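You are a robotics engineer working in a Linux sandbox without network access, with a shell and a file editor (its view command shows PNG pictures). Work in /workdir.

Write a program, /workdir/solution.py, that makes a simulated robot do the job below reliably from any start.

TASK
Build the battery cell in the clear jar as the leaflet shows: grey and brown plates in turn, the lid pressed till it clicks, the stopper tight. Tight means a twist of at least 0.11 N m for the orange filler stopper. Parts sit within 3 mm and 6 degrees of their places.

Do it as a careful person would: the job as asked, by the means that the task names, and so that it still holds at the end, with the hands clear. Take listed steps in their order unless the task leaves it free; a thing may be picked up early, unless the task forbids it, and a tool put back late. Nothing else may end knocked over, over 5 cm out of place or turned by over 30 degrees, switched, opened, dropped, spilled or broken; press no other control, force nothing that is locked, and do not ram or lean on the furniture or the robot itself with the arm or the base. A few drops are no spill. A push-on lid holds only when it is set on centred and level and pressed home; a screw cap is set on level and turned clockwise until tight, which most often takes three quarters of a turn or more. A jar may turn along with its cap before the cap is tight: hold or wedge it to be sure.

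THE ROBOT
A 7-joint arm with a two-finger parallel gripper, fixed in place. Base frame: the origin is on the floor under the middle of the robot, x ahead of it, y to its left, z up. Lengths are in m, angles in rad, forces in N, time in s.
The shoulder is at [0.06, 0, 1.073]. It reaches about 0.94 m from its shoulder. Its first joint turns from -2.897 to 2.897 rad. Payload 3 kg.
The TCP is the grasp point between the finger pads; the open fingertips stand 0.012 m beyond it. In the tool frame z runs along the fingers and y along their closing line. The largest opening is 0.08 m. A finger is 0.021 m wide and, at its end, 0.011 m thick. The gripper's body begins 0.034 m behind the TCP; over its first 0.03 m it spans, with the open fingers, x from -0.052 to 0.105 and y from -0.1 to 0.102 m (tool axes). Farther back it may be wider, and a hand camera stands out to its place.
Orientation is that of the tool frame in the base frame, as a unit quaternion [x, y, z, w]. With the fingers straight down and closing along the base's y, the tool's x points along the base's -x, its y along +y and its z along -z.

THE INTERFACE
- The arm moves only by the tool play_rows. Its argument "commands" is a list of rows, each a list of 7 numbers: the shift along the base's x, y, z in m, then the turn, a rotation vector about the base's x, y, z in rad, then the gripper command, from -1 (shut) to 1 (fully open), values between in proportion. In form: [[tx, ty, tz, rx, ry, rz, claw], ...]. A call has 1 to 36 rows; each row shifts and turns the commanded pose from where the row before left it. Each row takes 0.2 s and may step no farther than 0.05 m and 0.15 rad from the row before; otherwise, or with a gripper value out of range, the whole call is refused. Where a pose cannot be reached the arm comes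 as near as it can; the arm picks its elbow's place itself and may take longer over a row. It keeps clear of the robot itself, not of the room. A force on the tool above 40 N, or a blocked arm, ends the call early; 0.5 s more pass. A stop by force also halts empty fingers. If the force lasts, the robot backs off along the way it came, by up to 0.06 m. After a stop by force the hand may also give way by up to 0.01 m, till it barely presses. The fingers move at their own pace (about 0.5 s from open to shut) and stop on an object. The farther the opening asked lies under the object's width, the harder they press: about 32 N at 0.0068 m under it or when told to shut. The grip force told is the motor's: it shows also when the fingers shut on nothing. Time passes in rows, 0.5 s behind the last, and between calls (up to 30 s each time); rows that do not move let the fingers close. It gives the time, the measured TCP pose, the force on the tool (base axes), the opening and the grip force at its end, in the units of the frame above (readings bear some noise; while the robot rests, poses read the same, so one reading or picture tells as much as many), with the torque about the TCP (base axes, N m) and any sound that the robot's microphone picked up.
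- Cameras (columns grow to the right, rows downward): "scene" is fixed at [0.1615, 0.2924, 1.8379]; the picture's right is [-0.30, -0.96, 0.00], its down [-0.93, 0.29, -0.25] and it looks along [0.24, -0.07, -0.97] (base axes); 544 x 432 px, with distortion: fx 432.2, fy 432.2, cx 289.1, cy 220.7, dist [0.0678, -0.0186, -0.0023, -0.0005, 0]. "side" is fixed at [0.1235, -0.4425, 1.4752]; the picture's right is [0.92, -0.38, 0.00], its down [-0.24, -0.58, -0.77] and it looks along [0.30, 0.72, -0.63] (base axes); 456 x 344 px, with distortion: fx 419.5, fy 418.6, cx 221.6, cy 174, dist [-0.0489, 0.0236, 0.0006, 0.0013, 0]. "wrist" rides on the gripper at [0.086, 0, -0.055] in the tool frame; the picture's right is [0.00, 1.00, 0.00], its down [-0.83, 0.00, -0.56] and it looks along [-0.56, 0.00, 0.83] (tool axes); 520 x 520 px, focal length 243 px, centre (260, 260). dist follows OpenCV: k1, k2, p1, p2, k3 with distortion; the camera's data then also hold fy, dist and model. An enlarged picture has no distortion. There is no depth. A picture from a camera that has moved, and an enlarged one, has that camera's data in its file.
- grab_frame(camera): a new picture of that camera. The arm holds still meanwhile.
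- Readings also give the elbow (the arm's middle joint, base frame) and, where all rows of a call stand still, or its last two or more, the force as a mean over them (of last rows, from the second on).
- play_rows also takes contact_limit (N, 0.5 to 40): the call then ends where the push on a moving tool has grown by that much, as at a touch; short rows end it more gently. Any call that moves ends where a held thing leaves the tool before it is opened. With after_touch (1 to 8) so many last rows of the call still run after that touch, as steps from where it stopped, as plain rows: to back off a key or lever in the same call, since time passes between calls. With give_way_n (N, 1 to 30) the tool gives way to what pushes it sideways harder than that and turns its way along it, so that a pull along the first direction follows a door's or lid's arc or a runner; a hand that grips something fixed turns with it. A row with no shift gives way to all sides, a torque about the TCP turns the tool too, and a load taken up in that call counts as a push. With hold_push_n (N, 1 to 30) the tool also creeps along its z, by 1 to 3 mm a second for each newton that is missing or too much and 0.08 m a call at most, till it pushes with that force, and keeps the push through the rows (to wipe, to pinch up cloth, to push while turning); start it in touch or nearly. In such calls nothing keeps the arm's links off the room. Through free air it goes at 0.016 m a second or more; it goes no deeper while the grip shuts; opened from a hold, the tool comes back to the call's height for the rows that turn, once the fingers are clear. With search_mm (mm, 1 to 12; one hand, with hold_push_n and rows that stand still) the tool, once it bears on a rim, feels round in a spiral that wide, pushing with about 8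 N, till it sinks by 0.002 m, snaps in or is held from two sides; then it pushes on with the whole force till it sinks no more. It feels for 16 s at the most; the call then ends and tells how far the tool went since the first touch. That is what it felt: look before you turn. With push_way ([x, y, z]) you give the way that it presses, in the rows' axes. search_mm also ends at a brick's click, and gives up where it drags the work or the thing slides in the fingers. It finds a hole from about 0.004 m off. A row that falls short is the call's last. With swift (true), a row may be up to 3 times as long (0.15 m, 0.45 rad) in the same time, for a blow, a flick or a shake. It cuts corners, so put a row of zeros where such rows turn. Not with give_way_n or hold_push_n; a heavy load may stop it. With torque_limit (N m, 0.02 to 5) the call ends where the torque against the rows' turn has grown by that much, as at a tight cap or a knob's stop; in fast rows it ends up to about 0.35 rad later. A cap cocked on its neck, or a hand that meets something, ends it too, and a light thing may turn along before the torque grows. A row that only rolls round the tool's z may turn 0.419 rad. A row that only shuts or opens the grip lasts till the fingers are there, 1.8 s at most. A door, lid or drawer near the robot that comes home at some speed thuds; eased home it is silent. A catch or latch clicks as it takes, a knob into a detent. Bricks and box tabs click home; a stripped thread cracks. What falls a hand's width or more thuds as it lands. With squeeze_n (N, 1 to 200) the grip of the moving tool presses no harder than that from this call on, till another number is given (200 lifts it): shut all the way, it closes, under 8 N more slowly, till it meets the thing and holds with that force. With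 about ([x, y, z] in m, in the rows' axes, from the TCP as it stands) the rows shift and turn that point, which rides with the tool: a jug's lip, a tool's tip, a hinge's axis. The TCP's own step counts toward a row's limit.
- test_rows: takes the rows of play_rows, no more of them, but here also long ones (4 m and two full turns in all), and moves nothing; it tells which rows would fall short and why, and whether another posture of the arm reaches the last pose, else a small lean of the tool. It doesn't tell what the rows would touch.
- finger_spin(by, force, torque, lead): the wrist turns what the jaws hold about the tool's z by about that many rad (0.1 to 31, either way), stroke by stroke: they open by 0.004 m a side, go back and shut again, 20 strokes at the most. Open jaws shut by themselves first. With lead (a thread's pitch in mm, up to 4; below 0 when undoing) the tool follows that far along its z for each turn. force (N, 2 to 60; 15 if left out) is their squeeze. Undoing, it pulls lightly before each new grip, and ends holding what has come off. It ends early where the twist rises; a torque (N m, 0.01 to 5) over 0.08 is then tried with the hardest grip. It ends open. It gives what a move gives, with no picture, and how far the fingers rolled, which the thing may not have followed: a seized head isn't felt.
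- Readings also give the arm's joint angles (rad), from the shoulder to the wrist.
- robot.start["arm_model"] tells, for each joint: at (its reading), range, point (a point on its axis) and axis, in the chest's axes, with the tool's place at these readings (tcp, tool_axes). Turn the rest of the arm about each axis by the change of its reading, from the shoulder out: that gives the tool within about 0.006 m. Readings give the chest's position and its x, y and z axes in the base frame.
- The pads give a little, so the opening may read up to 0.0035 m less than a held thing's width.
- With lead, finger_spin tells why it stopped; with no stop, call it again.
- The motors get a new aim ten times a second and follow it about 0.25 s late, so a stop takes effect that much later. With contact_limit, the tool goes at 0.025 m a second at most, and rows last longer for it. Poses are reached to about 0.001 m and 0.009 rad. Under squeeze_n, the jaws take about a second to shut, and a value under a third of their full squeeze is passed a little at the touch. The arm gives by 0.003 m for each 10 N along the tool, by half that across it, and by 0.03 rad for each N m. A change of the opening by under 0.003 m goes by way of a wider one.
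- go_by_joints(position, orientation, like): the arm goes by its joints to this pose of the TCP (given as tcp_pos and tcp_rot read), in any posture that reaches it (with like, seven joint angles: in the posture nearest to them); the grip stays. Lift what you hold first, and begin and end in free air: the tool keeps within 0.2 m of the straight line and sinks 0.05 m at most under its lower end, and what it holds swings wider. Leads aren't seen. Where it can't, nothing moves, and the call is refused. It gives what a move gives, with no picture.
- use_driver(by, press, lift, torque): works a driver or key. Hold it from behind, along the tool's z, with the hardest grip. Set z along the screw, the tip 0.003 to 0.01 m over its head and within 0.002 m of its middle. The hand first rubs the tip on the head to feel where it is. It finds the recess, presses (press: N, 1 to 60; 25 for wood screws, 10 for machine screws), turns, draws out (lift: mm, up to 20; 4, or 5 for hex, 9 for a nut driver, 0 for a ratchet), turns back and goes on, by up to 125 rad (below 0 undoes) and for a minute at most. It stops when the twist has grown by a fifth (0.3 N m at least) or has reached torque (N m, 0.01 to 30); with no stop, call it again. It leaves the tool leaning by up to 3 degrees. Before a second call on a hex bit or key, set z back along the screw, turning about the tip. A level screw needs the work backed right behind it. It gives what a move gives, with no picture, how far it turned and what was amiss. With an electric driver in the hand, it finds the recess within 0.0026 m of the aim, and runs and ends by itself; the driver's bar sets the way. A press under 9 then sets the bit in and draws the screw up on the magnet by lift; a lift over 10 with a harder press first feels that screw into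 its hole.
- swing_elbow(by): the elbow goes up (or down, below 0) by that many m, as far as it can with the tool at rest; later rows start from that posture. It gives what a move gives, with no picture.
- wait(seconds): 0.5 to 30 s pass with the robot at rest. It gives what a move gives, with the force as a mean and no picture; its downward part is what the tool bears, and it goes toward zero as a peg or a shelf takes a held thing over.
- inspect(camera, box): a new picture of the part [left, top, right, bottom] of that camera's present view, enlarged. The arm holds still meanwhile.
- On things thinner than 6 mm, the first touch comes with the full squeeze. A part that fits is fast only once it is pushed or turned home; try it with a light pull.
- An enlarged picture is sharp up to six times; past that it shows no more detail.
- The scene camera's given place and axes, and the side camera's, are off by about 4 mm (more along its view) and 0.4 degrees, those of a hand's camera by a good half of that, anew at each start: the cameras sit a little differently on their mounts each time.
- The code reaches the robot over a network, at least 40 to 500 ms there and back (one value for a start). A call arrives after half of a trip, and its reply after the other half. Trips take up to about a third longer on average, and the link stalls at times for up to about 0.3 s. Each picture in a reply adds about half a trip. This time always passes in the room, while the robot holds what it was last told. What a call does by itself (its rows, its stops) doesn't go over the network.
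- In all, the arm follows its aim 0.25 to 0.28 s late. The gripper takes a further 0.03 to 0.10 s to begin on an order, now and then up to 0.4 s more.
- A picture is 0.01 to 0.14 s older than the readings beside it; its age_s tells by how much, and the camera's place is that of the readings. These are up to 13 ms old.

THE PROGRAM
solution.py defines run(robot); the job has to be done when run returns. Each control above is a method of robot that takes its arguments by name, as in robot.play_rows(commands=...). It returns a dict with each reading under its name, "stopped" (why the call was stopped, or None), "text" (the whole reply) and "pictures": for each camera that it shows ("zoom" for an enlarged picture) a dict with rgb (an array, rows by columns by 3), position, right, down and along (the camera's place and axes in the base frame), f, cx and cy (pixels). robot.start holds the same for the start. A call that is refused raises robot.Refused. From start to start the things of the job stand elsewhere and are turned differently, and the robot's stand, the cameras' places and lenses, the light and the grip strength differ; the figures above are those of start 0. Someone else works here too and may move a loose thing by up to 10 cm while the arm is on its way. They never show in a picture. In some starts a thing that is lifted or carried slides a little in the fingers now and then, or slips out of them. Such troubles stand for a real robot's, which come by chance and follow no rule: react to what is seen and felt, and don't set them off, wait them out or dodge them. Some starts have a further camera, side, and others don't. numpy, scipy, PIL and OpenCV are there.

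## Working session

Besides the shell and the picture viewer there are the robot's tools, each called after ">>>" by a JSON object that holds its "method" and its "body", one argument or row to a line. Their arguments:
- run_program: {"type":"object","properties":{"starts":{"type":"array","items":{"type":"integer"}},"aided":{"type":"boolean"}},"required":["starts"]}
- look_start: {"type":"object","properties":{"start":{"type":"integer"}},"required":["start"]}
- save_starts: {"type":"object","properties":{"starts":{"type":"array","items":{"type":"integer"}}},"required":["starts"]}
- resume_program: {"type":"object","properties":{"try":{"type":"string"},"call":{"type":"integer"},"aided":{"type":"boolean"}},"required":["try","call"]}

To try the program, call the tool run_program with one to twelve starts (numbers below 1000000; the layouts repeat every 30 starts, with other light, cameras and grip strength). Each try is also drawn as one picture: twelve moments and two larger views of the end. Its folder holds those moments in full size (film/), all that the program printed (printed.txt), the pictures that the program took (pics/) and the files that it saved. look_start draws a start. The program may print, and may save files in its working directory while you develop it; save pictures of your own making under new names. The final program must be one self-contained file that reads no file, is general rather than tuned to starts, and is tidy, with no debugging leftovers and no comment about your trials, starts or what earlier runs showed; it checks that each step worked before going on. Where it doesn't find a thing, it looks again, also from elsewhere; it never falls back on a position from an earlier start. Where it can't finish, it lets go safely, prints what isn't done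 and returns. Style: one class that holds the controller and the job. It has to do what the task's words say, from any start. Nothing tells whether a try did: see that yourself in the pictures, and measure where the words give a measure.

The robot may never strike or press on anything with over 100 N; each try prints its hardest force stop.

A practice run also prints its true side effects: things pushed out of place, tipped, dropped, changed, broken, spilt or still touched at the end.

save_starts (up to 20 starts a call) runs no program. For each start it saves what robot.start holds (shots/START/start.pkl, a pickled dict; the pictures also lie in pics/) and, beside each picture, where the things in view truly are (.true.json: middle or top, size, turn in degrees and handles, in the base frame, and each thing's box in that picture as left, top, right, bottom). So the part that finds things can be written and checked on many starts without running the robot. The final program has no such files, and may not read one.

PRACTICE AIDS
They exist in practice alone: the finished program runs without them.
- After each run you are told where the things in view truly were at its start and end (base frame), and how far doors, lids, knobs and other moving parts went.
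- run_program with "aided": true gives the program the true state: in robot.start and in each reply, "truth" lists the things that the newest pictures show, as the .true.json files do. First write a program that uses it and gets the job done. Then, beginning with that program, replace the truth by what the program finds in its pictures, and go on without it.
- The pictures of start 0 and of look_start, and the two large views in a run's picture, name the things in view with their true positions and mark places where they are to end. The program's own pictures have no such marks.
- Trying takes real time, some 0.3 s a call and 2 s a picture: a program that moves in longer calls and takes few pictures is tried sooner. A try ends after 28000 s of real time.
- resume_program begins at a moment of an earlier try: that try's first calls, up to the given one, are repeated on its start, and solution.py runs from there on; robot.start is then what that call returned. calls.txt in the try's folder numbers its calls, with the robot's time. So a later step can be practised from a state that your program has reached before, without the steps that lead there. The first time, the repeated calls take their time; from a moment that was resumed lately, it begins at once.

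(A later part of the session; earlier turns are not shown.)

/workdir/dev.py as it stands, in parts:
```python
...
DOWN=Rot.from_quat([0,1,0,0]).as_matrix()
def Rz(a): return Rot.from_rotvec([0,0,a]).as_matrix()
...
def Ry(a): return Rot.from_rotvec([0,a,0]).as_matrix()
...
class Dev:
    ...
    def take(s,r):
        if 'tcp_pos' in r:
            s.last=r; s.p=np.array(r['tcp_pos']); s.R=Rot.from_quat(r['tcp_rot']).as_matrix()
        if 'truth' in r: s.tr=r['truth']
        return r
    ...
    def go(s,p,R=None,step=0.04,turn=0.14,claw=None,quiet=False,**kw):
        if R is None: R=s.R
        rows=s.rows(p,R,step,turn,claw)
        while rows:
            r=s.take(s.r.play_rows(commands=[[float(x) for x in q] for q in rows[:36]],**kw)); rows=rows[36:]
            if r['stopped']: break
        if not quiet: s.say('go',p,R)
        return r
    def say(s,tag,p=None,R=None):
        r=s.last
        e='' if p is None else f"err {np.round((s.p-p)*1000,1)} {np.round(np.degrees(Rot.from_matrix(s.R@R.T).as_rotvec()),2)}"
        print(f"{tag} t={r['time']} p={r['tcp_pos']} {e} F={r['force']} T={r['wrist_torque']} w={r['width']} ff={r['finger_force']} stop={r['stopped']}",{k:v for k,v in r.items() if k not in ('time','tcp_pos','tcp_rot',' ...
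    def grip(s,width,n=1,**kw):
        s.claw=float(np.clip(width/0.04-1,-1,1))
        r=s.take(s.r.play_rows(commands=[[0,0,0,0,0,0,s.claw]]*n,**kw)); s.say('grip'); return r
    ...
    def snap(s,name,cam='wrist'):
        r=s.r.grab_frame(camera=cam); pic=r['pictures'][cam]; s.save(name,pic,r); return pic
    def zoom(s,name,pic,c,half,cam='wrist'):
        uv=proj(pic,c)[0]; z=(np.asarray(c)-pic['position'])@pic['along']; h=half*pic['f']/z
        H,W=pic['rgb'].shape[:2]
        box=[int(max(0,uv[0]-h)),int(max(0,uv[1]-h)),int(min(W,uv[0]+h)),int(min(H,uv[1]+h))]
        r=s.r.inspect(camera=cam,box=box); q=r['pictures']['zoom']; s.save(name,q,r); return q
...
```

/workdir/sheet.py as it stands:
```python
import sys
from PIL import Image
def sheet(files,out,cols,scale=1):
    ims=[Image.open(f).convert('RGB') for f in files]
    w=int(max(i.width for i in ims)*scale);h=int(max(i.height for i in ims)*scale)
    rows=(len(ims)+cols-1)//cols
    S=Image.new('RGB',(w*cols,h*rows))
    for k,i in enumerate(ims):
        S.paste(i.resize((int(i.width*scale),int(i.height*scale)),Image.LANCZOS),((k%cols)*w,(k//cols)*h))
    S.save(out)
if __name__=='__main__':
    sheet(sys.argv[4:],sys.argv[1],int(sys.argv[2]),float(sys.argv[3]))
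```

View /tmp/a.png

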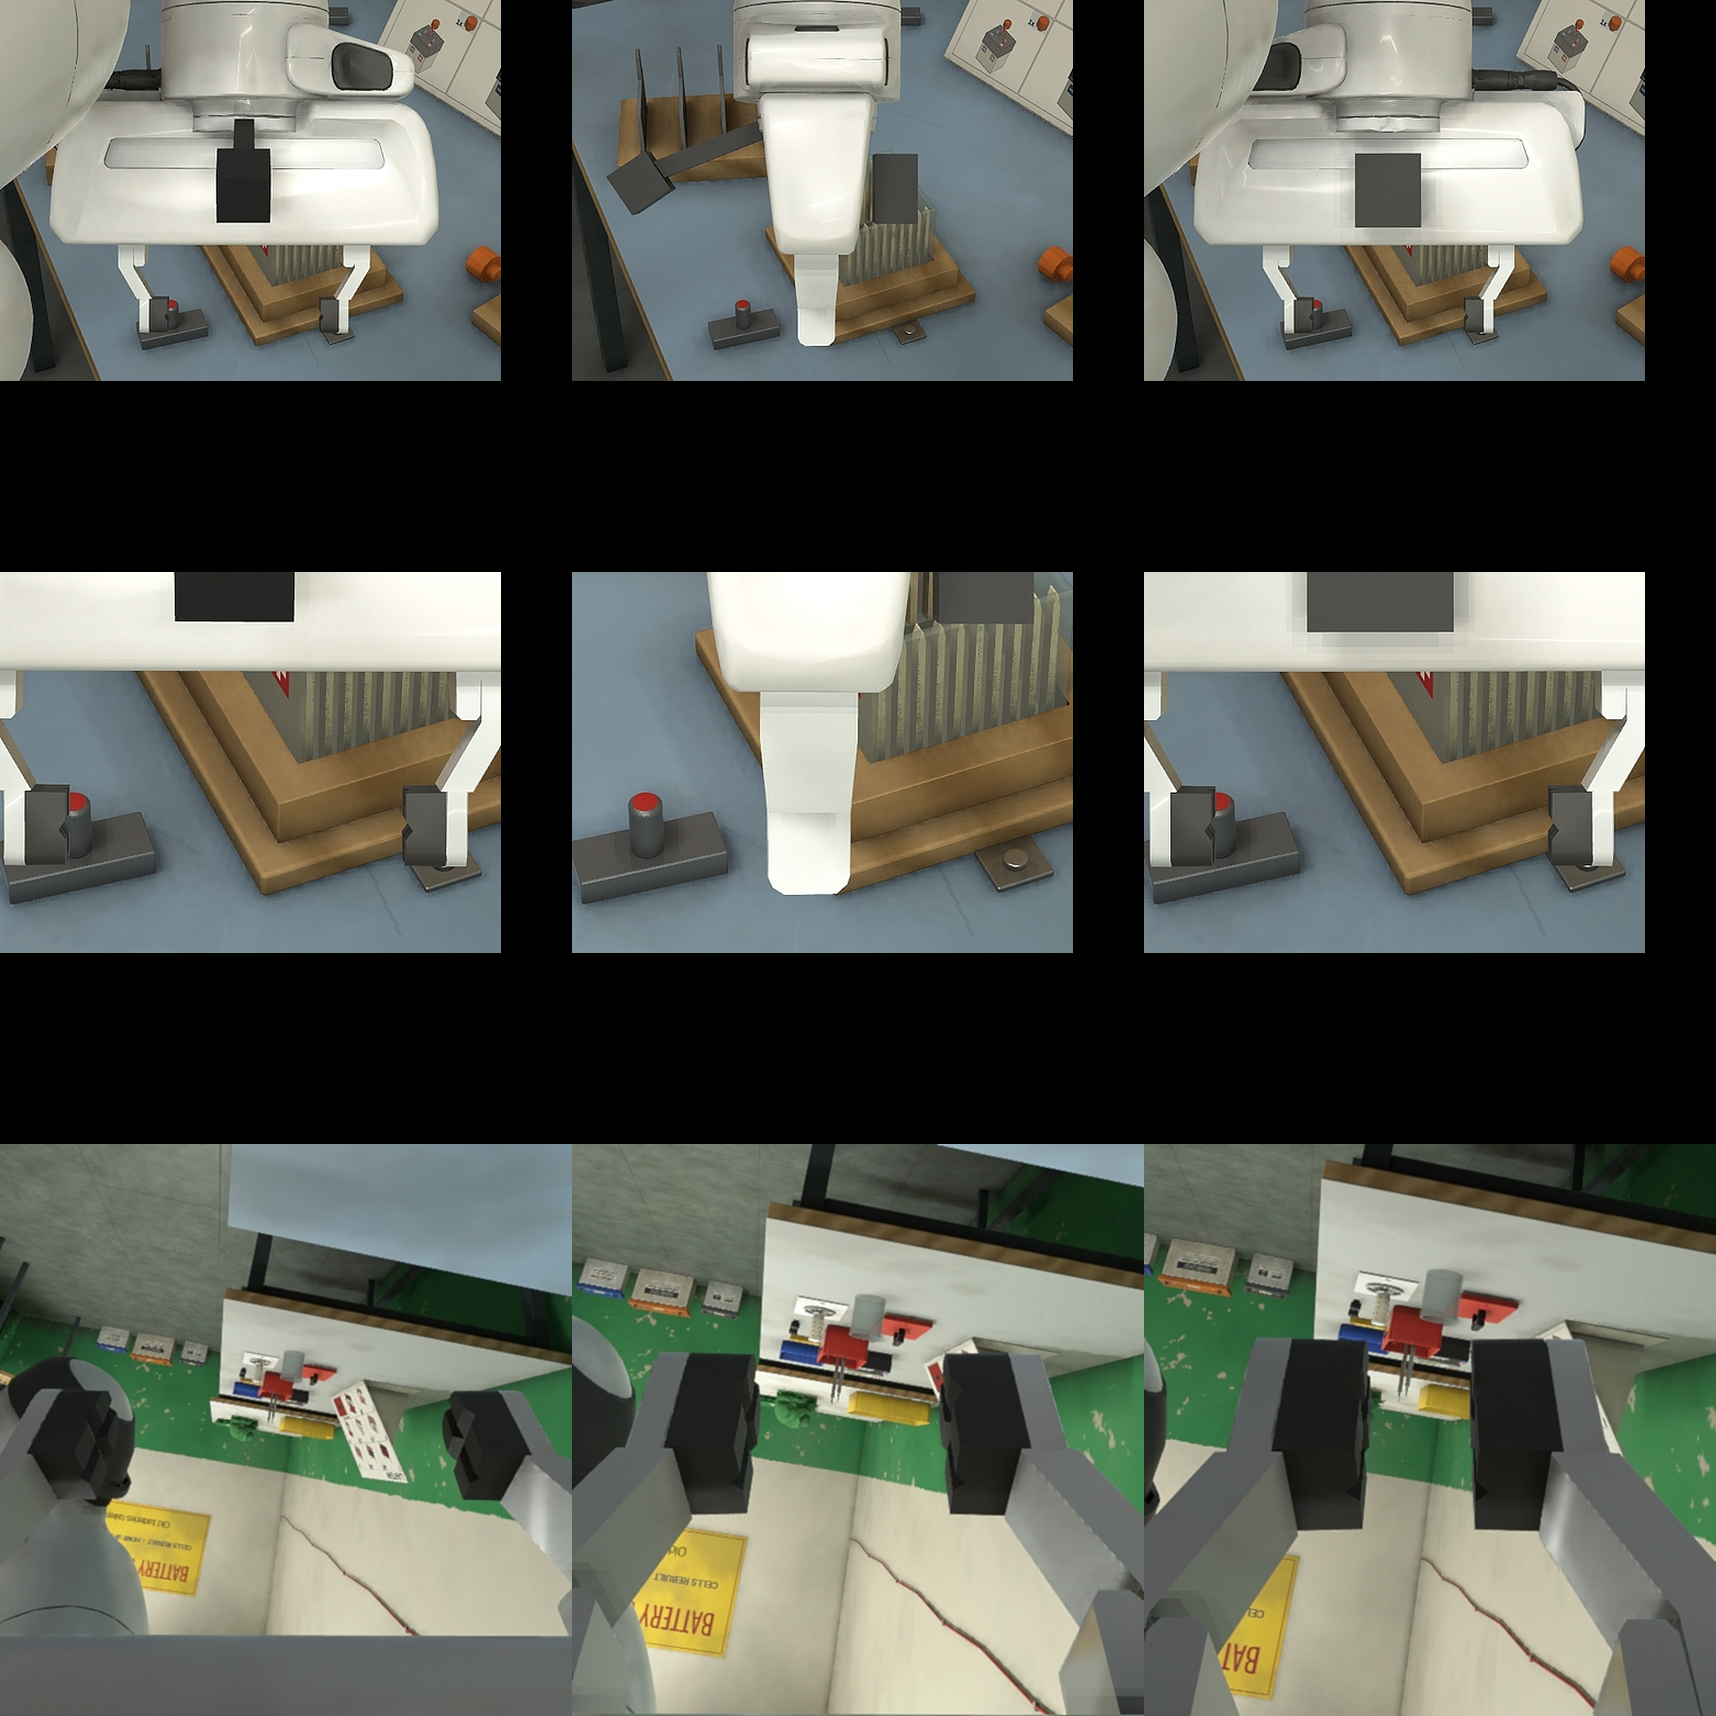

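```bash
cd /workdir; cat > solution.py <<'E'
import sys; sys.path.insert(0,'/workdir')
from dev import *
np.set_printoptions(precision=2,suppress=True,linewidth=160)
def run(robot):
    d=Dev(robot); T=robot.start['truth']; T=T['things'] if isinstance(T,dict) else T
    sd=robot.start['pictures']['side']
    G=[np.array([0.402,0.470])+Rz(np.radians(-107))[:2,1]*0.04*i for i in range(-2,3)]
    B=[np.array([0.458,-0.039])+Rz(np.radians(-104))[:2,1]*0.04*(i-1.5) for i in range(4)]
    J=np.array([0.46,0.25,0]); RJ=Rz(-np.pi/2)
    for k in range(9):
        c,yaw,s=(G[k//2],-107,-1) if k%2==0 else (B[k//2],-104,1)
        RP=Rz(np.radians(yaw)); R=RP@Rz(np.pi/2)@DOWN
        p=np.r_[c,0.838]+RP@[s*0.025,0,0]
        d.go(p+[0,0,0.10],R,claw=-0.25,quiet=True); d.go(p+[0,0,0.02],R,quiet=True); d.go(p,R,contact_limit=5)
        d.grip(0)
        d.go(p+[0,0,0.035],R,step=0.01); 
        d.go(p+[0,0,0.13],R,quiet=True)
        q=J+RJ@[s*0.025,0.032-0.008*k,0]; R=DOWN
        d.go(q+[0,0,0.968],R,quiet=True); d.go(q+[0,0,0.945],R)
        if k in (0,1,8):
            pic=d.snap(f'p{k}_w'); d.zoom(f'p{k}',pic,d.p+RJ@[-s*0.025,0,-0.06],0.06)
        d.go(q+[0,0,0.842],R,contact_limit=4,step=0.01)
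        if k in (0,1,8): d.zoom(f's{k}',sd,[0.46,0.25,0.83],0.06,'side')
        d.grip(0.026)
        d.go(q+[0,0,0.94],R,quiet=True)
        tr=robot.grab_frame(camera='wrist')['truth']; tr=tr['things'] if isinstance(tr,dict) else tr
        print([(t['centre'],t['yaw'],t['tilt'],t['foot_top_z']) for t in tr if 'plate' in t['name'] and abs(t['centre'][1]-0.25)<0.03 and abs(t['centre'][0]-q[0])<0.004])
    d.zoom('all',sd,[0.46,0.25,0.83],0.06,'side')
E
```

```text
(no output)
```

>>> {"method": "run_program", "body": {
  "starts": [0],
  "aided": true
}}

```text
start 0: the program ran to its end; ended at 225 s after 118 calls; force stops 0; side effects: none; picture: runs/005_start0/film.png
truly, at the start (base frame, m): grey negative plate middle [0.325, 0.494, 0.794], turned -107.0 degrees; grey negative plate middle [0.364, 0.482, 0.794], turned -107.0 degrees; grey negative plate middle [0.402, 0.47, 0.794], turned -107.0 degrees; grey negative plate middle [0.44, 0.458, 0.794], turned -107.0 degrees; grey negative plate middle [0.478, 0.446, 0.794], turned -107.0 degrees; long post strap middle [0.658, 0.623, 0.758], turned -113.0 degrees; brown positive plate middle [0.4, -0.024, 0.794], turned -104.0 degrees; brown positive plate middle [0.438, -0.034, 0.794], turned -104.0 degrees; brown positive plate middle [0.477, -0.044, 0.794], turned -104.0 degrees; brown positive plate middle [0.516, -0.054, 0.794], turned -104.0 degrees; short post strap middle [0.331, 0.217, 0.758], turned -96.0 degrees; black cell lid middle [0.742, 0.04, 0.767], turned 116.0 degrees; orange filler stopper middle [0.611, 0.173, 0.754], turned 15.0 degrees; grey plate board middle [0.402, 0.47, 0.753], turned -107.0 degrees; clear cell jar middle [0.46, 0.25, 0.792], turned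 -90.0 degrees
truly, at the end (base frame, m): grey negative plate middle [0.492, 0.25, 0.808], turned -90.0 degrees; grey negative plate middle [0.476, 0.25, 0.808], turned -91.0 degrees; grey negative plate middle [0.459, 0.251, 0.808], turned -90.0 degrees; grey negative plate middle [0.443, 0.25, 0.808], turned -90.0 degrees; grey negative plate middle [0.428, 0.251, 0.808], turned -90.0 degrees; long post strap middle [0.658, 0.623, 0.758], turned -113.0 degrees; brown positive plate middle [0.483, 0.249, 0.808], turned -90.0 degrees; brown positive plate middle [0.468, 0.249, 0.808], turned -90.0 degrees; brown positive plate middle [0.452, 0.249, 0.808], turned -90.0 degrees; brown positive plate middle [0.436, 0.25, 0.808], turned -90.0 degrees; short post strap middle [0.331, 0.217, 0.758], turned -96.0 degrees; black cell lid middle [0.742, 0.04, 0.767], turned 116.0 degrees; orange filler stopper middle [0.611, 0.173, 0.754], turned 15.0 degrees; clear cell jar middle [0.46, 0.25, 0.792], turned -90.0 degrees; grey plate board middle [0.402, 0.47, 0.753], turned -107.0 degrees; vent rest middle [0.607, 0.108, 0.748], turned -76.0 degrees
=[-0.7, -1.0, -2.1] T=[0.0, -0.01, -0.02] w=0.0132 ff=31.8 stop=None {"joints allow a turn about the tool's z of": [1.396, -4.887]}
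go t=194.3 p=[0.4363, 0.2252, 0.8552] err [ 0.3  0.2 13.2] [ 0.    0.   -0.23] F=[0.2, -0.2, 1.4] T=[0.03, 0.01, 0.0] w=0.0132 ff=31.8 stop=stopped in row 11: the force on the tool changed by as much as was asked; the commanded pose now lies on the row's line, as far along as the tool got {"joints allow a turn about the tool's z of": [1.571, -4.189], 'stopped in row 11': "the force on the tool changed by as much as was asked; the commanded pose now lies on the row's line, as far along as the tool got"}
grip t=195.7 p=[0.4362, 0.2252, 0.8551]  F=[0.0, 0.2, 0.4] T=[-0.03, -0.01, -0.03] w=0.0263 ff=0.0 stop=None {'mean force': [-0.17, -0.24, 0.17], "joints allow a turn about the tool's z of": [1.571, -4.189]}
[([0.436, 0.25, 0.808], -90.0, 0, [0.76, 0.856])]
go t=204.6 p=[0.486, 0.4703, 0.8365] err [ 0.2 -0.2 -1.5] [-0.03 -0.23 -0.25] F=[-0.2, 0.7, 0.4] T=[0.0, -0.01, -0.02] w=0.0303 ff=0.0 stop=None {"joints allow a turn about the tool's z of": [1.396, -5.236]}
grip t=206.1 p=[0.486, 0.4703, 0.8367]  F=[-0.4, 0.2, 0.4] T=[0.04, -0.01, -0.02] w=0.0136 ff=31.6 stop=None {'mean force': [-0.13, 0.35, 0.16], "joints allow a turn about the tool's z of": [1.396, -5.236]}
go t=207.8 p=[0.4852, 0.4699, 0.8744] err [-0.6 -0.6  1.4] [-0.19  0.26 -0.25] F=[-0.4, -0.3, -0.9] T=[0.04, -0.02, 0.0] w=0.0136 ff=32.2 stop=None {"joints allow a turn about the tool's z of": [1.396, -5.236]}
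go t=213.1 p=[0.4276, 0.275, 0.9442] err [-0.4  0.  -0.8] [0.11 0.   0.  ] F=[-0.9, -0.2, -1.6] T=[0.03, -0.02, -0.01] w=0.0136 ff=32.0 stop=None {"joints allow a turn about the tool's z of": [1.396, -4.189]}
go t=219.7 p=[0.4284, 0.2761, 0.851] err [0.4 1.1 9. ] [ 0.   -0.11  0.  ] F=[-0.1, -1.6, 0.2] T=[0.07, -0.04, -0.04] w=0.0136 ff=31.7 stop=stopped in row 11: the force on the tool changed by as much as was asked; the commanded pose now lies on the row's line, as far along as the tool got {"joints allow a turn about the tool's z of": [1.571, -4.363], 'stopped in row 11': "the force on the tool changed by as much as was asked; the commanded pose now lies on the row's line, as far along as the tool got"}
grip t=221.9 p=[0.4283, 0.2761, 0.851]  F=[-0.1, -0.2, 0.6] T=[-0.01, -0.02, -0.01] w=0.0257 ff=0.1 stop=None {'mean force': [0.04, -0.14, 0.17], "joints allow a turn about the tool's z of": [1.571, -4.363]}
[([0.428, 0.251, 0.808], -90.0, 0, [0.76, 0.856])]
```

```bash
cd /workdir/runs/005_start0; cut -c1-130 printed.txt | head -21; python3 ../../sheet.py /tmp/a.png 3 1.1 p0_w.png p0.png p8.png s0.png s8.png all.png
```

```text
go t=5.4 p=[0.332, 0.5166, 0.8358] err [-0.8 -0.7 -2.2] [ 0.1  -0.13 -0.25] F=[0.3, -0.3, 1.0] T=[0.01, 0.01, -0.02] w=0.0299 ff=0
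grip t=6.9 p=[0.332, 0.5166, 0.8359]  F=[-1.0, -0.8, 0.5] T=[-0.02, -0.04, -0.01] w=0.0135 ff=32.3 stop=None {'mean force': [-0.28
go t=8.6 p=[0.3319, 0.5176, 0.8734] err [-0.9  0.3  0.4] [-0.34  0.05  0.32] F=[0.3, 0.4, -1.0] T=[0.04, -0.02, 0.01] w=0.0135 ff=
go t=14.1 p=[0.4909, 0.2746, 0.9451] err [-1.1 -0.4  0.1] [ 0.23 -0.34  0.  ] F=[-0.5, -0.3, -0.9] T=[0.05, 0.01, 0.0] w=0.0135 ff
go t=20.8 p=[0.4929, 0.2761, 0.8499] err [0.9 1.1 7.9] [-0.34  0.    0.  ] F=[-1.4, -0.3, 0.9] T=[0.04, 0.02, 0.01] w=0.0135 ff=32
grip t=22.9 p=[0.4929, 0.2762, 0.8499]  F=[0.8, 0.9, 0.5] T=[0.01, 0.01, 0.0] w=0.0254 ff=0.1 stop=None {'mean force': [-0.08, 0.1
[([0.492, 0.251, 0.808], -90.0, 0, [0.76, 0.856])]
go t=31.5 p=[0.394, -0.0484, 0.8381] err [0.3 0.3 0.1] [0.01 0.11 0.22] F=[0.0, 1.0, 0.8] T=[0.02, -0.06, 0.0] w=0.0295 ff=0.0 sto
grip t=32.9 p=[0.3941, -0.0485, 0.8382]  F=[0.5, 0.6, 0.2] T=[-0.01, 0.0, -0.01] w=0.0133 ff=32.0 stop=None {'mean force': [-0.1, 
go t=34.8 p=[0.3941, -0.0484, 0.8729] err [ 0.4  0.3 -0.1] [0.01 0.11 0.11] F=[-0.7, -0.5, -1.5] T=[0.0, 0.0, -0.02] w=0.0133 ff=3
go t=41.0 p=[0.4837, 0.2245, 0.945] err [-0.3 -0.5  0. ] [ 0.11 -0.11  0.  ] F=[0.3, -0.3, -1.9] T=[-0.04, 0.0, 0.01] w=0.0133 ff=
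go t=47.9 p=[0.4845, 0.224, 0.8522] err [ 0.5 -1.  10.2] [ 0.11 -0.34  0.  ] F=[-0.7, -1.8, 1.4] T=[0.02, -0.08, -0.02] w=0.0133 f
grip t=50.9 p=[0.4844, 0.2242, 0.8522]  F=[-0.6, -0.5, -0.1] T=[0.0, 0.0, -0.03] w=0.0255 ff=0.1 stop=None {'mean force': [0.03, -
[([0.483, 0.249, 0.808], -90.0, 0, [0.76, 0.856])]
go t=59.1 p=[0.3712, 0.5056, 0.8374] err [ 0.1 -0.  -0.6] [-0.36 -0.06  0.32] F=[-1.1, 1.1, -0.4] T=[0.0, 0.03, 0.01] w=0.0298 ff=
grip t=60.6 p=[0.3711, 0.5057, 0.8374]  F=[0.2, 0.5, -0.5] T=[0.0, -0.04, 0.01] w=0.0134 ff=31.9 stop=None {'mean force': [0.06, 0
go t=62.4 p=[0.3703, 0.5063, 0.8731] err [-0.8  0.7  0.1] [ 0.37  0.18 -0.25] F=[0.1, -0.1, -1.1] T=[0.03, 0.01, 0.01] w=0.0134 ff
go t=67.8 p=[0.4761, 0.2752, 0.9448] err [ 0.1  0.2 -0.2] [ 0.   -0.34  0.23] F=[0.3, 0.6, 0.0] T=[0.01, -0.01, 0.01] w=0.0134 ff=
go t=72.8 p=[0.4765, 0.2751, 0.8515] err [0.5 0.1 9.5] [ 0.11 -0.11 -0.23] F=[-0.6, -1.0, 0.5] T=[0.05, 0.01, 0.0] w=0.0134 ff=32.
grip t=74.3 p=[0.4756, 0.2752, 0.8514]  F=[-0.8, -0.2, -0.1] T=[0.01, 0.0, 0.0] w=0.0257 ff=0.1 stop=None {'mean force': [0.08, 0.
[([0.475, 0.25, 0.808], -91.0, 0, [0.76, 0.856])]
```

View /tmp/a.png

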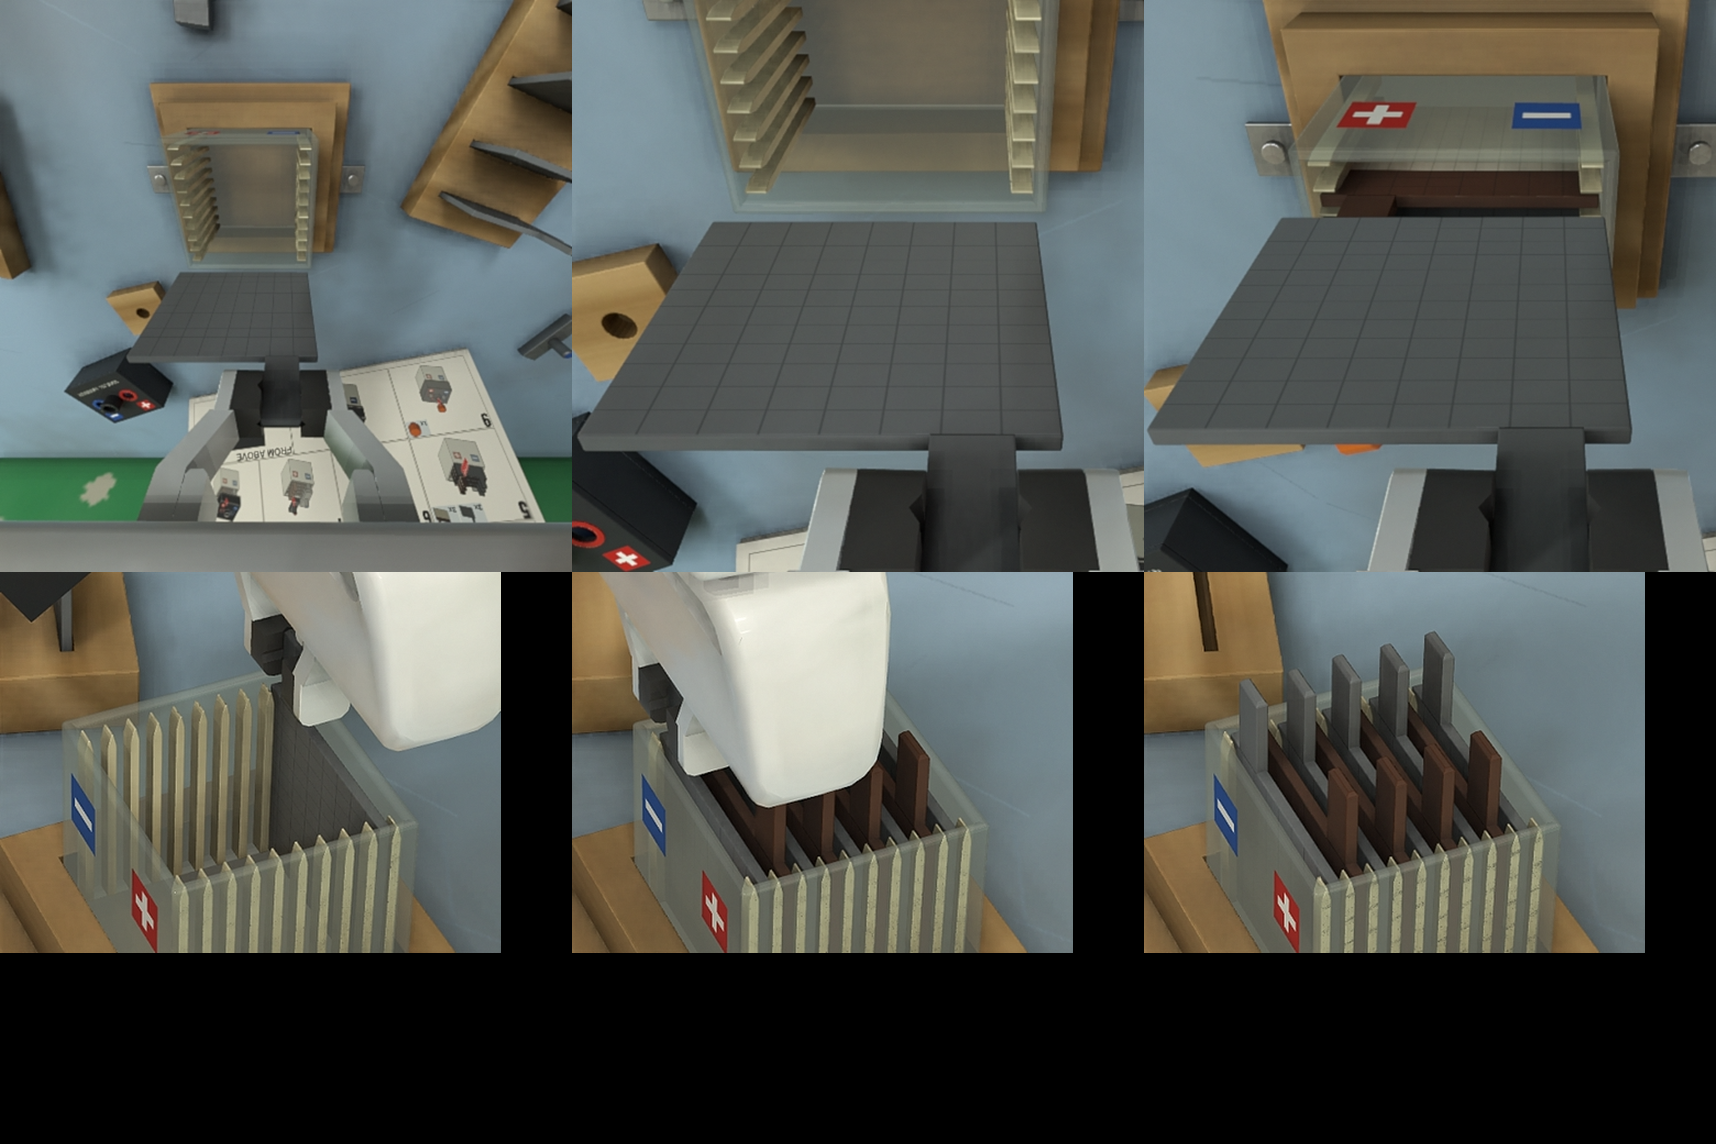

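```bash
cd /workdir; cat > solution.py <<'E'
import sys; sys.path.insert(0,'/workdir')
from dev import *
np.set_printoptions(precision=2,suppress=True,linewidth=160)
def run(robot):
    d=Dev(robot) if 'tcp_pos' in robot.start else None
    if d is None:
        robot.start.update(robot.wait(seconds=0.5)); d=Dev(robot)
    sd=robot.grab_frame(camera='side')['pictures']['side']
    J=np.array([0.46,0.25,0]); RJ=Rz(-np.pi/2)
    def tr(n):
        t=robot.grab_frame(camera='wrist')['truth']; t=t['things'] if isinstance(t,dict) else t
        print('TRUTH',[(x['centre'],x['yaw'],x['tilt'],x['foot_top_z']) for x in t if n in x['name']])
    def show(name,off,half):
        p0,R0,q0=d.p,d.R,d.last['joint angles']
        P=np.array([0.40,-0.15,1.25]); z=sd['position']-P; z/=np.linalg.norm(z)
        for k,zz in enumerate((z,Rz(0.5)@z)):
          for a in range(0,360,45):
            x=np.cross([0,0,1],zz); x/=np.linalg.norm(x); R=np.c_[x,np.cross(zz,x),zz]@Rz(np.radians(a))
            try: d.take(robot.go_by_joints(position=list(P),orientation=list(Rot.from_matrix(R).as_quat()))); break
            except robot.Refused as e: print(e)
          d.zoom(name+str(k),sd,d.p+d.R[:,2]*off,half,'side')
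        d.take(robot.go_by_joints(position=list(p0),orientation=list(Rot.from_matrix(R0).as_quat()),like=q0))
    # short strap first, only to look under it
    p=np.array([0.331,0.217,0.7535]); R=Rz(np.radians(-96+90))@DOWN
    R=Rz(np.radians(-96+90))@DOWN
    d.go([*d.p[:2],1.0],quiet=True); d.go([*p[:2],1.0],R,claw=0.1,quiet=True); d.go(p+[0,0,0.03],R); d.go(p-[0,0,0.01],R,contact_limit=3,step=0.005)
    d.go(d.p+[0,0,0.0015],R); d.grip(0); g=d.p[2]; d.go([*p[:2],1.05],R); d.say('lift')
    show('short',0.01,0.045)
    q=J+RJ@[0.025,0,0]
    d.go(q+[0,0,0.90],DOWN); pic=d.snap('sh_w'); d.zoom('sh',pic,d.p-[0,0,0.02],0.05)
    d.go(q+[0,0,0.85],DOWN,contact_limit=4,step=0.004); print('grasp z',g); d.grip(0.034); d.go(q+[0,0,0.95],DOWN); tr('short')
    # long strap by its post, leaning outward
    p=np.array([0.658,0.623,0.766]); R=Rz(np.radians(46))@Ry(np.radians(-25))@DOWN
    d.go([0.6,0.56,0.95],R,claw=-0.2); d.go(p-0.04*R[:,2],R); d.go(p,R,contact_limit=4,step=0.005); d.grip(0); d.go(p+[-0.01,-0.01,0.03],R); d.go([0.6,0.56,0.95],R)
    q=J+RJ@[-0.025,0,0]; R2=Rz(np.radians(23))@R
    d.go(q+[0,0,0.92],R2); pic=d.snap('lo_w'); d.zoom('lo',pic,d.p-[0,0,0.02],0.05)
    d.go(q+[0,0,0.86],R2,contact_limit=4,step=0.004); d.grip(0.03); d.go(d.p-0.07*R2[:,2],R2); tr('long'); d.zoom('straps',sd,[0.46,0.25,0.85],0.06,'side')
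    # lid
    p=np.array([0.742,0.04,0.781+0.0135]); R=Rz(np.radians(116))@DOWN
    d.go([*d.p[:2],1.0],quiet=True); d.go([0.68,0.04,1.0],R,claw=0.1); d.go(p+[0,0,0.03],R); d.go(p-[0,0,0.01],R,contact_limit=3,step=0.005)
    d.go(d.p+[0,0,0.001],R); d.grip(0); d.go(p+[0,0,0.05],R); d.go([0.55,0.0,1.05],R)
    show('lid',0.03,0.07)
    d.go([0.5,0.15,1.05],Rz(np.radians(10))@DOWN); R=Rz(np.radians(-90))@DOWN
    d.go(J+[0,0,0.96],R); pic=d.snap('lid_w'); d.zoom('lidh',pic,d.p-[0,0,0.02],0.07)
    d.go(J+[0,0,0.86],R,contact_limit=4,step=0.004); d.zoom('lidon',sd,[0.46,0.25,0.85],0.07,'side'); tr('lid')
E
```

```text
(no output)
```

>>> {"method": "resume_program", "body": {
  "try": "005_start0",
  "call": 118,
  "aided": true
}}

```text
start 0: the program ran to its end; ended at 317 s after 82 calls; force stops 1, the hardest at 40 N; side effects: cl lid is still touched; picture: runs/006_start0/film.png
truly, at the start (base frame, m): grey negative plate middle [0.325, 0.494, 0.794], turned -107.0 degrees; grey negative plate middle [0.364, 0.482, 0.794], turned -107.0 degrees; grey negative plate middle [0.402, 0.47, 0.794], turned -107.0 degrees; grey negative plate middle [0.44, 0.458, 0.794], turned -107.0 degrees; grey negative plate middle [0.478, 0.446, 0.794], turned -107.0 degrees; long post strap middle [0.658, 0.623, 0.758], turned -113.0 degrees; brown positive plate middle [0.4, -0.024, 0.794], turned -104.0 degrees; brown positive plate middle [0.438, -0.034, 0.794], turned -104.0 degrees; brown positive plate middle [0.477, -0.044, 0.794], turned -104.0 degrees; brown positive plate middle [0.516, -0.054, 0.794], turned -104.0 degrees; short post strap middle [0.331, 0.217, 0.758], turned -96.0 degrees; black cell lid middle [0.742, 0.04, 0.767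], turned 116.0 degrees; orange filler stopper middle [0.611, 0.173, 0.754], turned 15.0 degrees; grey plate board middle [0.402, 0.47, 0.753], turned -107.0 degrees; clear cell jar middle [0.46, 0.25, 0.792], turned -90.0 degrees
truly, at the end (base frame, m): grey negative plate middle [0.492, 0.251, 0.808], turned -90.0 degrees; grey negative plate middle [0.476, 0.25, 0.808], turned -90.0 degrees; grey negative plate middle [0.46, 0.251, 0.808], turned -90.0 degrees; grey negative plate middle [0.44, 0.458, 0.794], turned -107.0 degrees; grey negative plate middle [0.478, 0.446, 0.794], turned -107.0 degrees; long post strap middle [0.686, 0.57, 0.758], turned -106.0 degrees; brown positive plate middle [0.483, 0.25, 0.808], turned -90.0 degrees; brown positive plate middle [0.467, 0.251, 0.808], turned -90.0 degrees; brown positive plate middle [0.452, 0.251, 0.808], turned -90.0 degrees; brown positive plate middle [0.516, -0.054, 0.794], turned -104.0 degrees; short post strap middle [0.46, 0.225, 0.867], turned -90.0 degrees; black cell lid middle [0.46, 0.25, 0.854], turned -90.0 degrees; orange filler stopper middle [0.611, 0.173, 0.754], turned 15.0 degrees; clear cell jar middle [0.46, 0.25, 0.792], turned -90.0 degrees; vent rest middle [0.607, 0.108, 0.748], turned -76.0 degrees; grey plate board middle [0.402, 0.47, 0.753], turned -107.0 degrees
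': '1, the hardest at 40 N'}
grip t=286.8 p=[0.7416, 0.0403, 0.7942]  F=[0.4, -0.2, -0.4] T=[0.03, -0.01, 0.02] w=0.0226 ff=32.1 stop=None {'mean force': [-0.07, 0.08, -0.01], "joints allow a turn about the tool's z of": [4.538, -2.094], 'stops so far': '1, the hardest at 40 N'}
go t=288.3 p=[0.7417, 0.0406, 0.8448] err [-0.3  0.6  0.3] [ 0.23 -0.28  0.24] F=[-0.3, -0.3, -0.3] T=[0.03, 0.03, -0.01] w=0.0226 ff=31.8 stop=None {"joints allow a turn about the tool's z of": [4.538, -2.094], 'stops so far': '1, the hardest at 40 N'}
go t=291.0 p=[0.5508, -0.0014, 1.05] err [ 0.8 -1.4  0. ] [-0.16 -0.04 -0.17] F=[0.5, 0.1, -1.1] T=[-0.06, -0.01, 0.0] w=0.0225 ff=32.0 stop=None {"joints allow a turn about the tool's z of": [4.189, -1.571], 'stops so far': '1, the hardest at 40 N'}
it found no way there; nothing moved
it found no way there; nothing moved
it found no way there; nothing moved
it found no way there; nothing moved
it found no way there; nothing moved
it found no way there; nothing moved
it found no way there; nothing moved
it found no way there; nothing moved
it found no way there; nothing moved
it found no way there; nothing moved
it found no way there; nothing moved
it found no way there; nothing moved
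it found no way there; nothing moved
it found no way there; nothing moved
it found no way there; nothing moved
it found no way there; nothing moved
go t=305.2 p=[0.5007, 0.1498, 1.0499] err [ 0.7 -0.2 -0.1] [0.09 0.24 0.44] F=[0.2, -0.1, -0.8] T=[0.03, 0.02, 0.02] w=0.0225 ff=31.6 stop=None {"joints allow a turn about the tool's z of": [2.618, -3.665], 'stops so far': '1, the hardest at 40 N'}
go t=308.7 p=[0.4604, 0.2502, 0.9609] err [0.4 0.2 0.9] [ 0.16  0.   -0.16] F=[-1.2, 0.5, -1.0] T=[0.02, 0.0, -0.01] w=0.0225 ff=32.3 stop=None {"joints allow a turn about the tool's z of": [0.698, -5.76], 'stops so far': '1, the hardest at 40 N'}
go t=315.5 p=[0.4598, 0.2496, 0.8837] err [-0.2 -0.4 23.7] [-0.08  0.08 -0.49] F=[-0.9, -0.8, -3.6] T=[0.17, -0.07, 0.03] w=0.0225 ff=31.5 stop=stopped in row 21: the force on the tool changed by as much as was asked; the commanded pose now lies on the row's line, as far along as the tool got {"joints allow a turn about the tool's z of": [0.698, -5.76], 'heard': 'snap', 'stops so far': '1, the hardest at 40 N', 'stopped in row 21': "the force on the tool changed by as much as was asked; the commanded pose now lies on the row's line, as far along as the tool got"}
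TRUTH [([0.46, 0.25, 0.854], -90.0, 0, [0.826, 0.881])]
```

```bash
cd /workdir/runs/006_start0; sed -n '1,3p;115,200p' ../005_start0/calls.txt | tr '\n' ';'; echo; head -5 calls.txt; grep -v 'no way' printed.txt | sed 's/{"joints allow[^]]*]//; s/; the commanded pose.*//' | cut -c1-230 | head -36; ls;  python3 ../../sheet.py /tmp/a.png 4 0.95 short0.png short1.png sh.png lo_w.png straps.png lid_w.png lidh.png lidon.png
```

```text
1 2.2 s play_rows;2 3.6 s play_rows;3 5.4 s play_rows;115 221.9 s play_rows;116 223.5 s play_rows;117 223.9 s grab_frame;118 224.6 s inspect;
1 2.2 s play_rows
2 3.6 s play_rows
3 5.4 s play_rows
4 6.6 s play_rows
5 8.4 s play_rows
go t=221.0 p=[0.3323, 0.2174, 0.7842] err [1.3 0.4 0.7] [-0.2   0.47  0.04] F=[-0.3, 0.0, 0.5] T=[-0.02, -0.02, 0.0] w=0.044 ff=0.1 stop=None }
go t=223.7 p=[0.3304, 0.2169, 0.7522] err [-0.6 -0.1  8.7] [ 0.11 -0.12  0.04] F=[0.2, -0.1, -0.9] T=[-0.01, -0.04, 0.02] w=0.044 ff=0.1 stop=stopped in row 9: the force on the tool passed its limit at 40 N (the readings are from 
go t=224.9 p=[0.3304, 0.217, 0.7538] err [0.  0.1 0.1] [ 0.22 -0.13  0.04] F=[-0.2, -0.2, 0.2] T=[-0.02, -0.03, -0.01] w=0.044 ff=0.0 stop=None , 'stops so far': '1, the hardest at 40 N'}
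grip t=226.9 p=[0.3302, 0.2168, 0.7536]  F=[0.6, 0.4, -0.1] T=[0.02, 0.0, 0.0] w=0.0226 ff=32.3 stop=None {'mean force': [-0.56, -0.17, 0.92], "joints allow a turn about the tool's z of": [2.094, -5.411], 'stops so far': '1, the h
go t=229.4 p=[0.3312, 0.2163, 1.0507] err [ 0.2 -0.7  0.7] [0.02 0.34 0.16] F=[0.2, -0.3, -2.0] T=[0.01, 0.02, 0.02] w=0.0225 ff=32.0 stop=None , 'stops so far': '1, the hardest at 40 N'}
lift t=229.4 p=[0.3312, 0.2163, 1.0507]  F=[0.2, -0.3, -2.0] T=[0.01, 0.02, 0.02] w=0.0225 ff=32.0 stop=None , 'stops so far': '1, the hardest at 40 N'}
go t=241.9 p=[0.4612, 0.2247, 0.9009] err [ 1.2 -0.3  0.9] [0. 0. 0.] F=[0.0, 0.1, -0.9] T=[0.02, -0.04, -0.01] w=0.0225 ff=32.0 stop=None , 'stops so far': '1, the hardest at 40 N'}
go t=246.8 p=[0.4593, 0.2251, 0.8622] err [-0.7  0.1 12.2] [0.11 0.   0.  ] F=[0.2, -0.3, 0.5] T=[0.0, -0.03, -0.02] w=0.0225 ff=32.0 stop=stopped in row 12: the force on the tool changed by as much as was asked
grasp z 0.7536
grip t=248.2 p=[0.4584, 0.2255, 0.8623]  F=[-0.4, -0.4, 0.1] T=[-0.01, 0.02, -0.01] w=0.0338 ff=0.1 stop=None {'mean force': [0.13, 0.06, 0.0], "joints allow a turn about the tool's z of": [2.269, -4.189], 'stops so far': '1, the 
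go t=249.7 p=[0.4605, 0.2237, 0.9496] err [ 0.5 -1.3 -0.4] [ 0.   -0.11  0.  ] F=[-0.4, 0.6, -1.4] T=[-0.02, -0.03, -0.02] w=0.0338 ff=0.0 stop=None , 'stops so far': '1, the hardest at 40 N'}
TRUTH [([0.46, 0.225, 0.867], -90.0, 0, [0.849, 0.885])]
go t=253.4 p=[0.599, 0.5606, 0.9511] err [-1.   0.6  1.1] [-0.27  0.16  0.03] F=[0.6, 0.5, 0.9] T=[-0.03, 0.01, 0.0] w=0.0319 ff=0.1 stop=None , 'stops so far': '1, the hardest at 40 N'}
go t=255.3 p=[0.6473, 0.6114, 0.8023] err [1.  0.6 0. ] [-0.1   0.11 -0.06] F=[-0.1, -0.2, 0.8] T=[-0.02, 0.03, 0.03] w=0.0319 ff=0.0 stop=None , 'stops so far': '1, the hardest at 40 N'}
go t=258.1 p=[0.6558, 0.6208, 0.7682] err [-2.2 -2.2  2.2] [-0.5  -0.03 -0.3 ] F=[0.6, 0.7, -0.7] T=[-0.02, -0.01, 0.02] w=0.0319 ff=0.0 stop=stopped in row 8: the force on the tool changed by as much as was asked
grip t=259.6 p=[0.6557, 0.6199, 0.7689]  F=[-0.2, -0.2, -0.7] T=[0.0, 0.01, 0.0] w=0.0002 ff=25.3 stop=None {'mean force': [-0.1, -0.06, 0.37], "joints allow a turn about the tool's z of": [2.269, -3.84], 'stops so far': '1, the h
go t=260.9 p=[0.648, 0.6131, 0.795] err [ 0.   0.1 -1. ] [ 0.05 -0.19 -0.2 ] F=[0.5, -0.1, -1.1] T=[0.03, -0.04, 0.0] w=0.0002 ff=25.0 stop=None , 'stops so far': '1, the hardest at 40 N'}
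go t=263.0 p=[0.6006, 0.5596, 0.9516] err [ 0.6 -0.4  1.6] [ 0.08  0.1  -0.3 ] F=[0.2, -0.9, -0.6] T=[-0.02, 0.0, -0.02] w=0.0002 ff=24.5 stop=None , 'stops so far': '1, the hardest at 40 N'}
go t=265.6 p=[0.4603, 0.2758, 0.9192] err [ 0.3  0.8 -0.8] [-0.13 -0.25  0.4 ] F=[0.8, -1.5, -1.2] T=[0.01, 0.04, 0.01] w=0.0002 ff=24.7 stop=None , 'stops so far': '1, the hardest at 40 N'}
go t=271.0 p=[0.4599, 0.2742, 0.8711] err [-0.1 -0.8 11.1] [-0.17  0.41 -0.28] F=[-0.8, -0.4, 1.2] T=[0.0, 0.0, -0.06] w=0.0002 ff=24.5 stop=stopped in row 15: the force on the tool changed by as much as was asked
grip t=272.5 p=[0.4598, 0.2742, 0.8711]  F=[0.3, 0.6, -0.2] T=[0.01, 0.0, -0.02] w=0.0302 ff=0.0 stop=None {'mean force': [0.14, -0.47, 0.14], "joints allow a turn about the tool's z of": [3.665, -3.84], 'stops so far': '1, the ha
go t=273.8 p=[0.4474, 0.2461, 0.9347] err [-1.8 -0.5  0.2] [-0.08  0.   -0.03] F=[-0.6, 0.3, 0.3] T=[0.03, -0.01, 0.01] w=0.0302 ff=0.0 stop=None , 'stops so far': '1, the hardest at 40 N'}
TRUTH [([0.686, 0.57, 0.758], -106.0, 0, [0.74, 0.776])]
go t=279.3 p=[0.6811, 0.0386, 1.0015] err [ 1.1 -1.4  1.5] [-0.04  0.16  0.4 ] F=[0.0, 0.3, -0.1] T=[-0.05, 0.01, -0.03] w=0.0443 ff=0.1 stop=None , 'stops so far': '1, the hardest at 40 N'}
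go t=281.3 p=[0.7419, 0.0411, 0.8237] err [-0.1  1.1 -0.8] [ 0.23 -0.28 -0.27] F=[-0.3, 0.3, 1.6] T=[0.0, -0.01, -0.03] w=0.0443 ff=0.0 stop=None , 'stops so far': '1, the hardest at 40 N'}
go t=284.0 p=[0.7422, 0.04, 0.7934] err [0.2 0.  8.9] [-0.01  0.41 -0.27] F=[-0.7, -0.2, 1.2] T=[0.01, -0.01, 0.01] w=0.0438 ff=0.0 stop=stopped in row 8: the force on the tool changed by as much as was asked
go t=285.4 p=[0.7417, 0.0403, 0.7944] err [-0.5  0.3  0. ] [-0.22 -0.13  0.24] F=[-0.5, -0.7, -0.4] T=[-0.01, 0.01, 0.01] w=0.0439 ff=0.1 stop=None , 'stops so far': '1, the hardest at 40 N'}
grip t=286.8 p=[0.7416, 0.0403, 0.7942]  F=[0.4, -0.2, -0.4] T=[0.03, -0.01, 0.02] w=0.0226 ff=32.1 stop=None {'mean force': [-0.07, 0.08, -0.01], "joints allow a turn about the tool's z of": [4.538, -2.094], 'stops so far': '1, t
go t=288.3 p=[0.7417, 0.0406, 0.8448] err [-0.3  0.6  0.3] [ 0.23 -0.28  0.24] F=[-0.3, -0.3, -0.3] T=[0.03, 0.03, -0.01] w=0.0226 ff=31.8 stop=None , 'stops so far': '1, the hardest at 40 N'}
go t=291.0 p=[0.5508, -0.0014, 1.05] err [ 0.8 -1.4  0. ] [-0.16 -0.04 -0.17] F=[0.5, 0.1, -1.1] T=[-0.06, -0.01, 0.0] w=0.0225 ff=32.0 stop=None , 'stops so far': '1, the hardest at 40 N'}
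go t=305.2 p=[0.5007, 0.1498, 1.0499] err [ 0.7 -0.2 -0.1] [0.09 0.24 0.44] F=[0.2, -0.1, -0.8] T=[0.03, 0.02, 0.02] w=0.0225 ff=31.6 stop=None , 'stops so far': '1, the hardest at 40 N'}
go t=308.7 p=[0.4604, 0.2502, 0.9609] err [0.4 0.2 0.9] [ 0.16  0.   -0.16] F=[-1.2, 0.5, -1.0] T=[0.02, 0.0, -0.01] w=0.0225 ff=32.3 stop=None , 'stops so far': '1, the hardest at 40 N'}
go t=315.5 p=[0.4598, 0.2496, 0.8837] err [-0.2 -0.4 23.7] [-0.08  0.08 -0.49] F=[-0.9, -0.8, -3.6] T=[0.17, -0.07, 0.03] w=0.0225 ff=31.5 stop=stopped in row 21: the force on the tool changed by as much as was asked
TRUTH [([0.46, 0.25, 0.854], -90.0, 0, [0.826, 0.881])]
calls.txt
film
film.png
lid0.pkl
lid0.png
lid1.pkl
lid1.png
lid_w.pkl
lid_w.png
lidh.pkl
lidh.png
lidon.pkl
lidon.png
lo.pkl
lo.png
lo_w.pkl
lo_w.png
pics
printed.txt
sh.pkl
sh.png
sh_w.pkl
sh_w.png
short0.pkl
short0.png
short1.pkl
short1.png
solution.py
straps.pkl
straps.png
```

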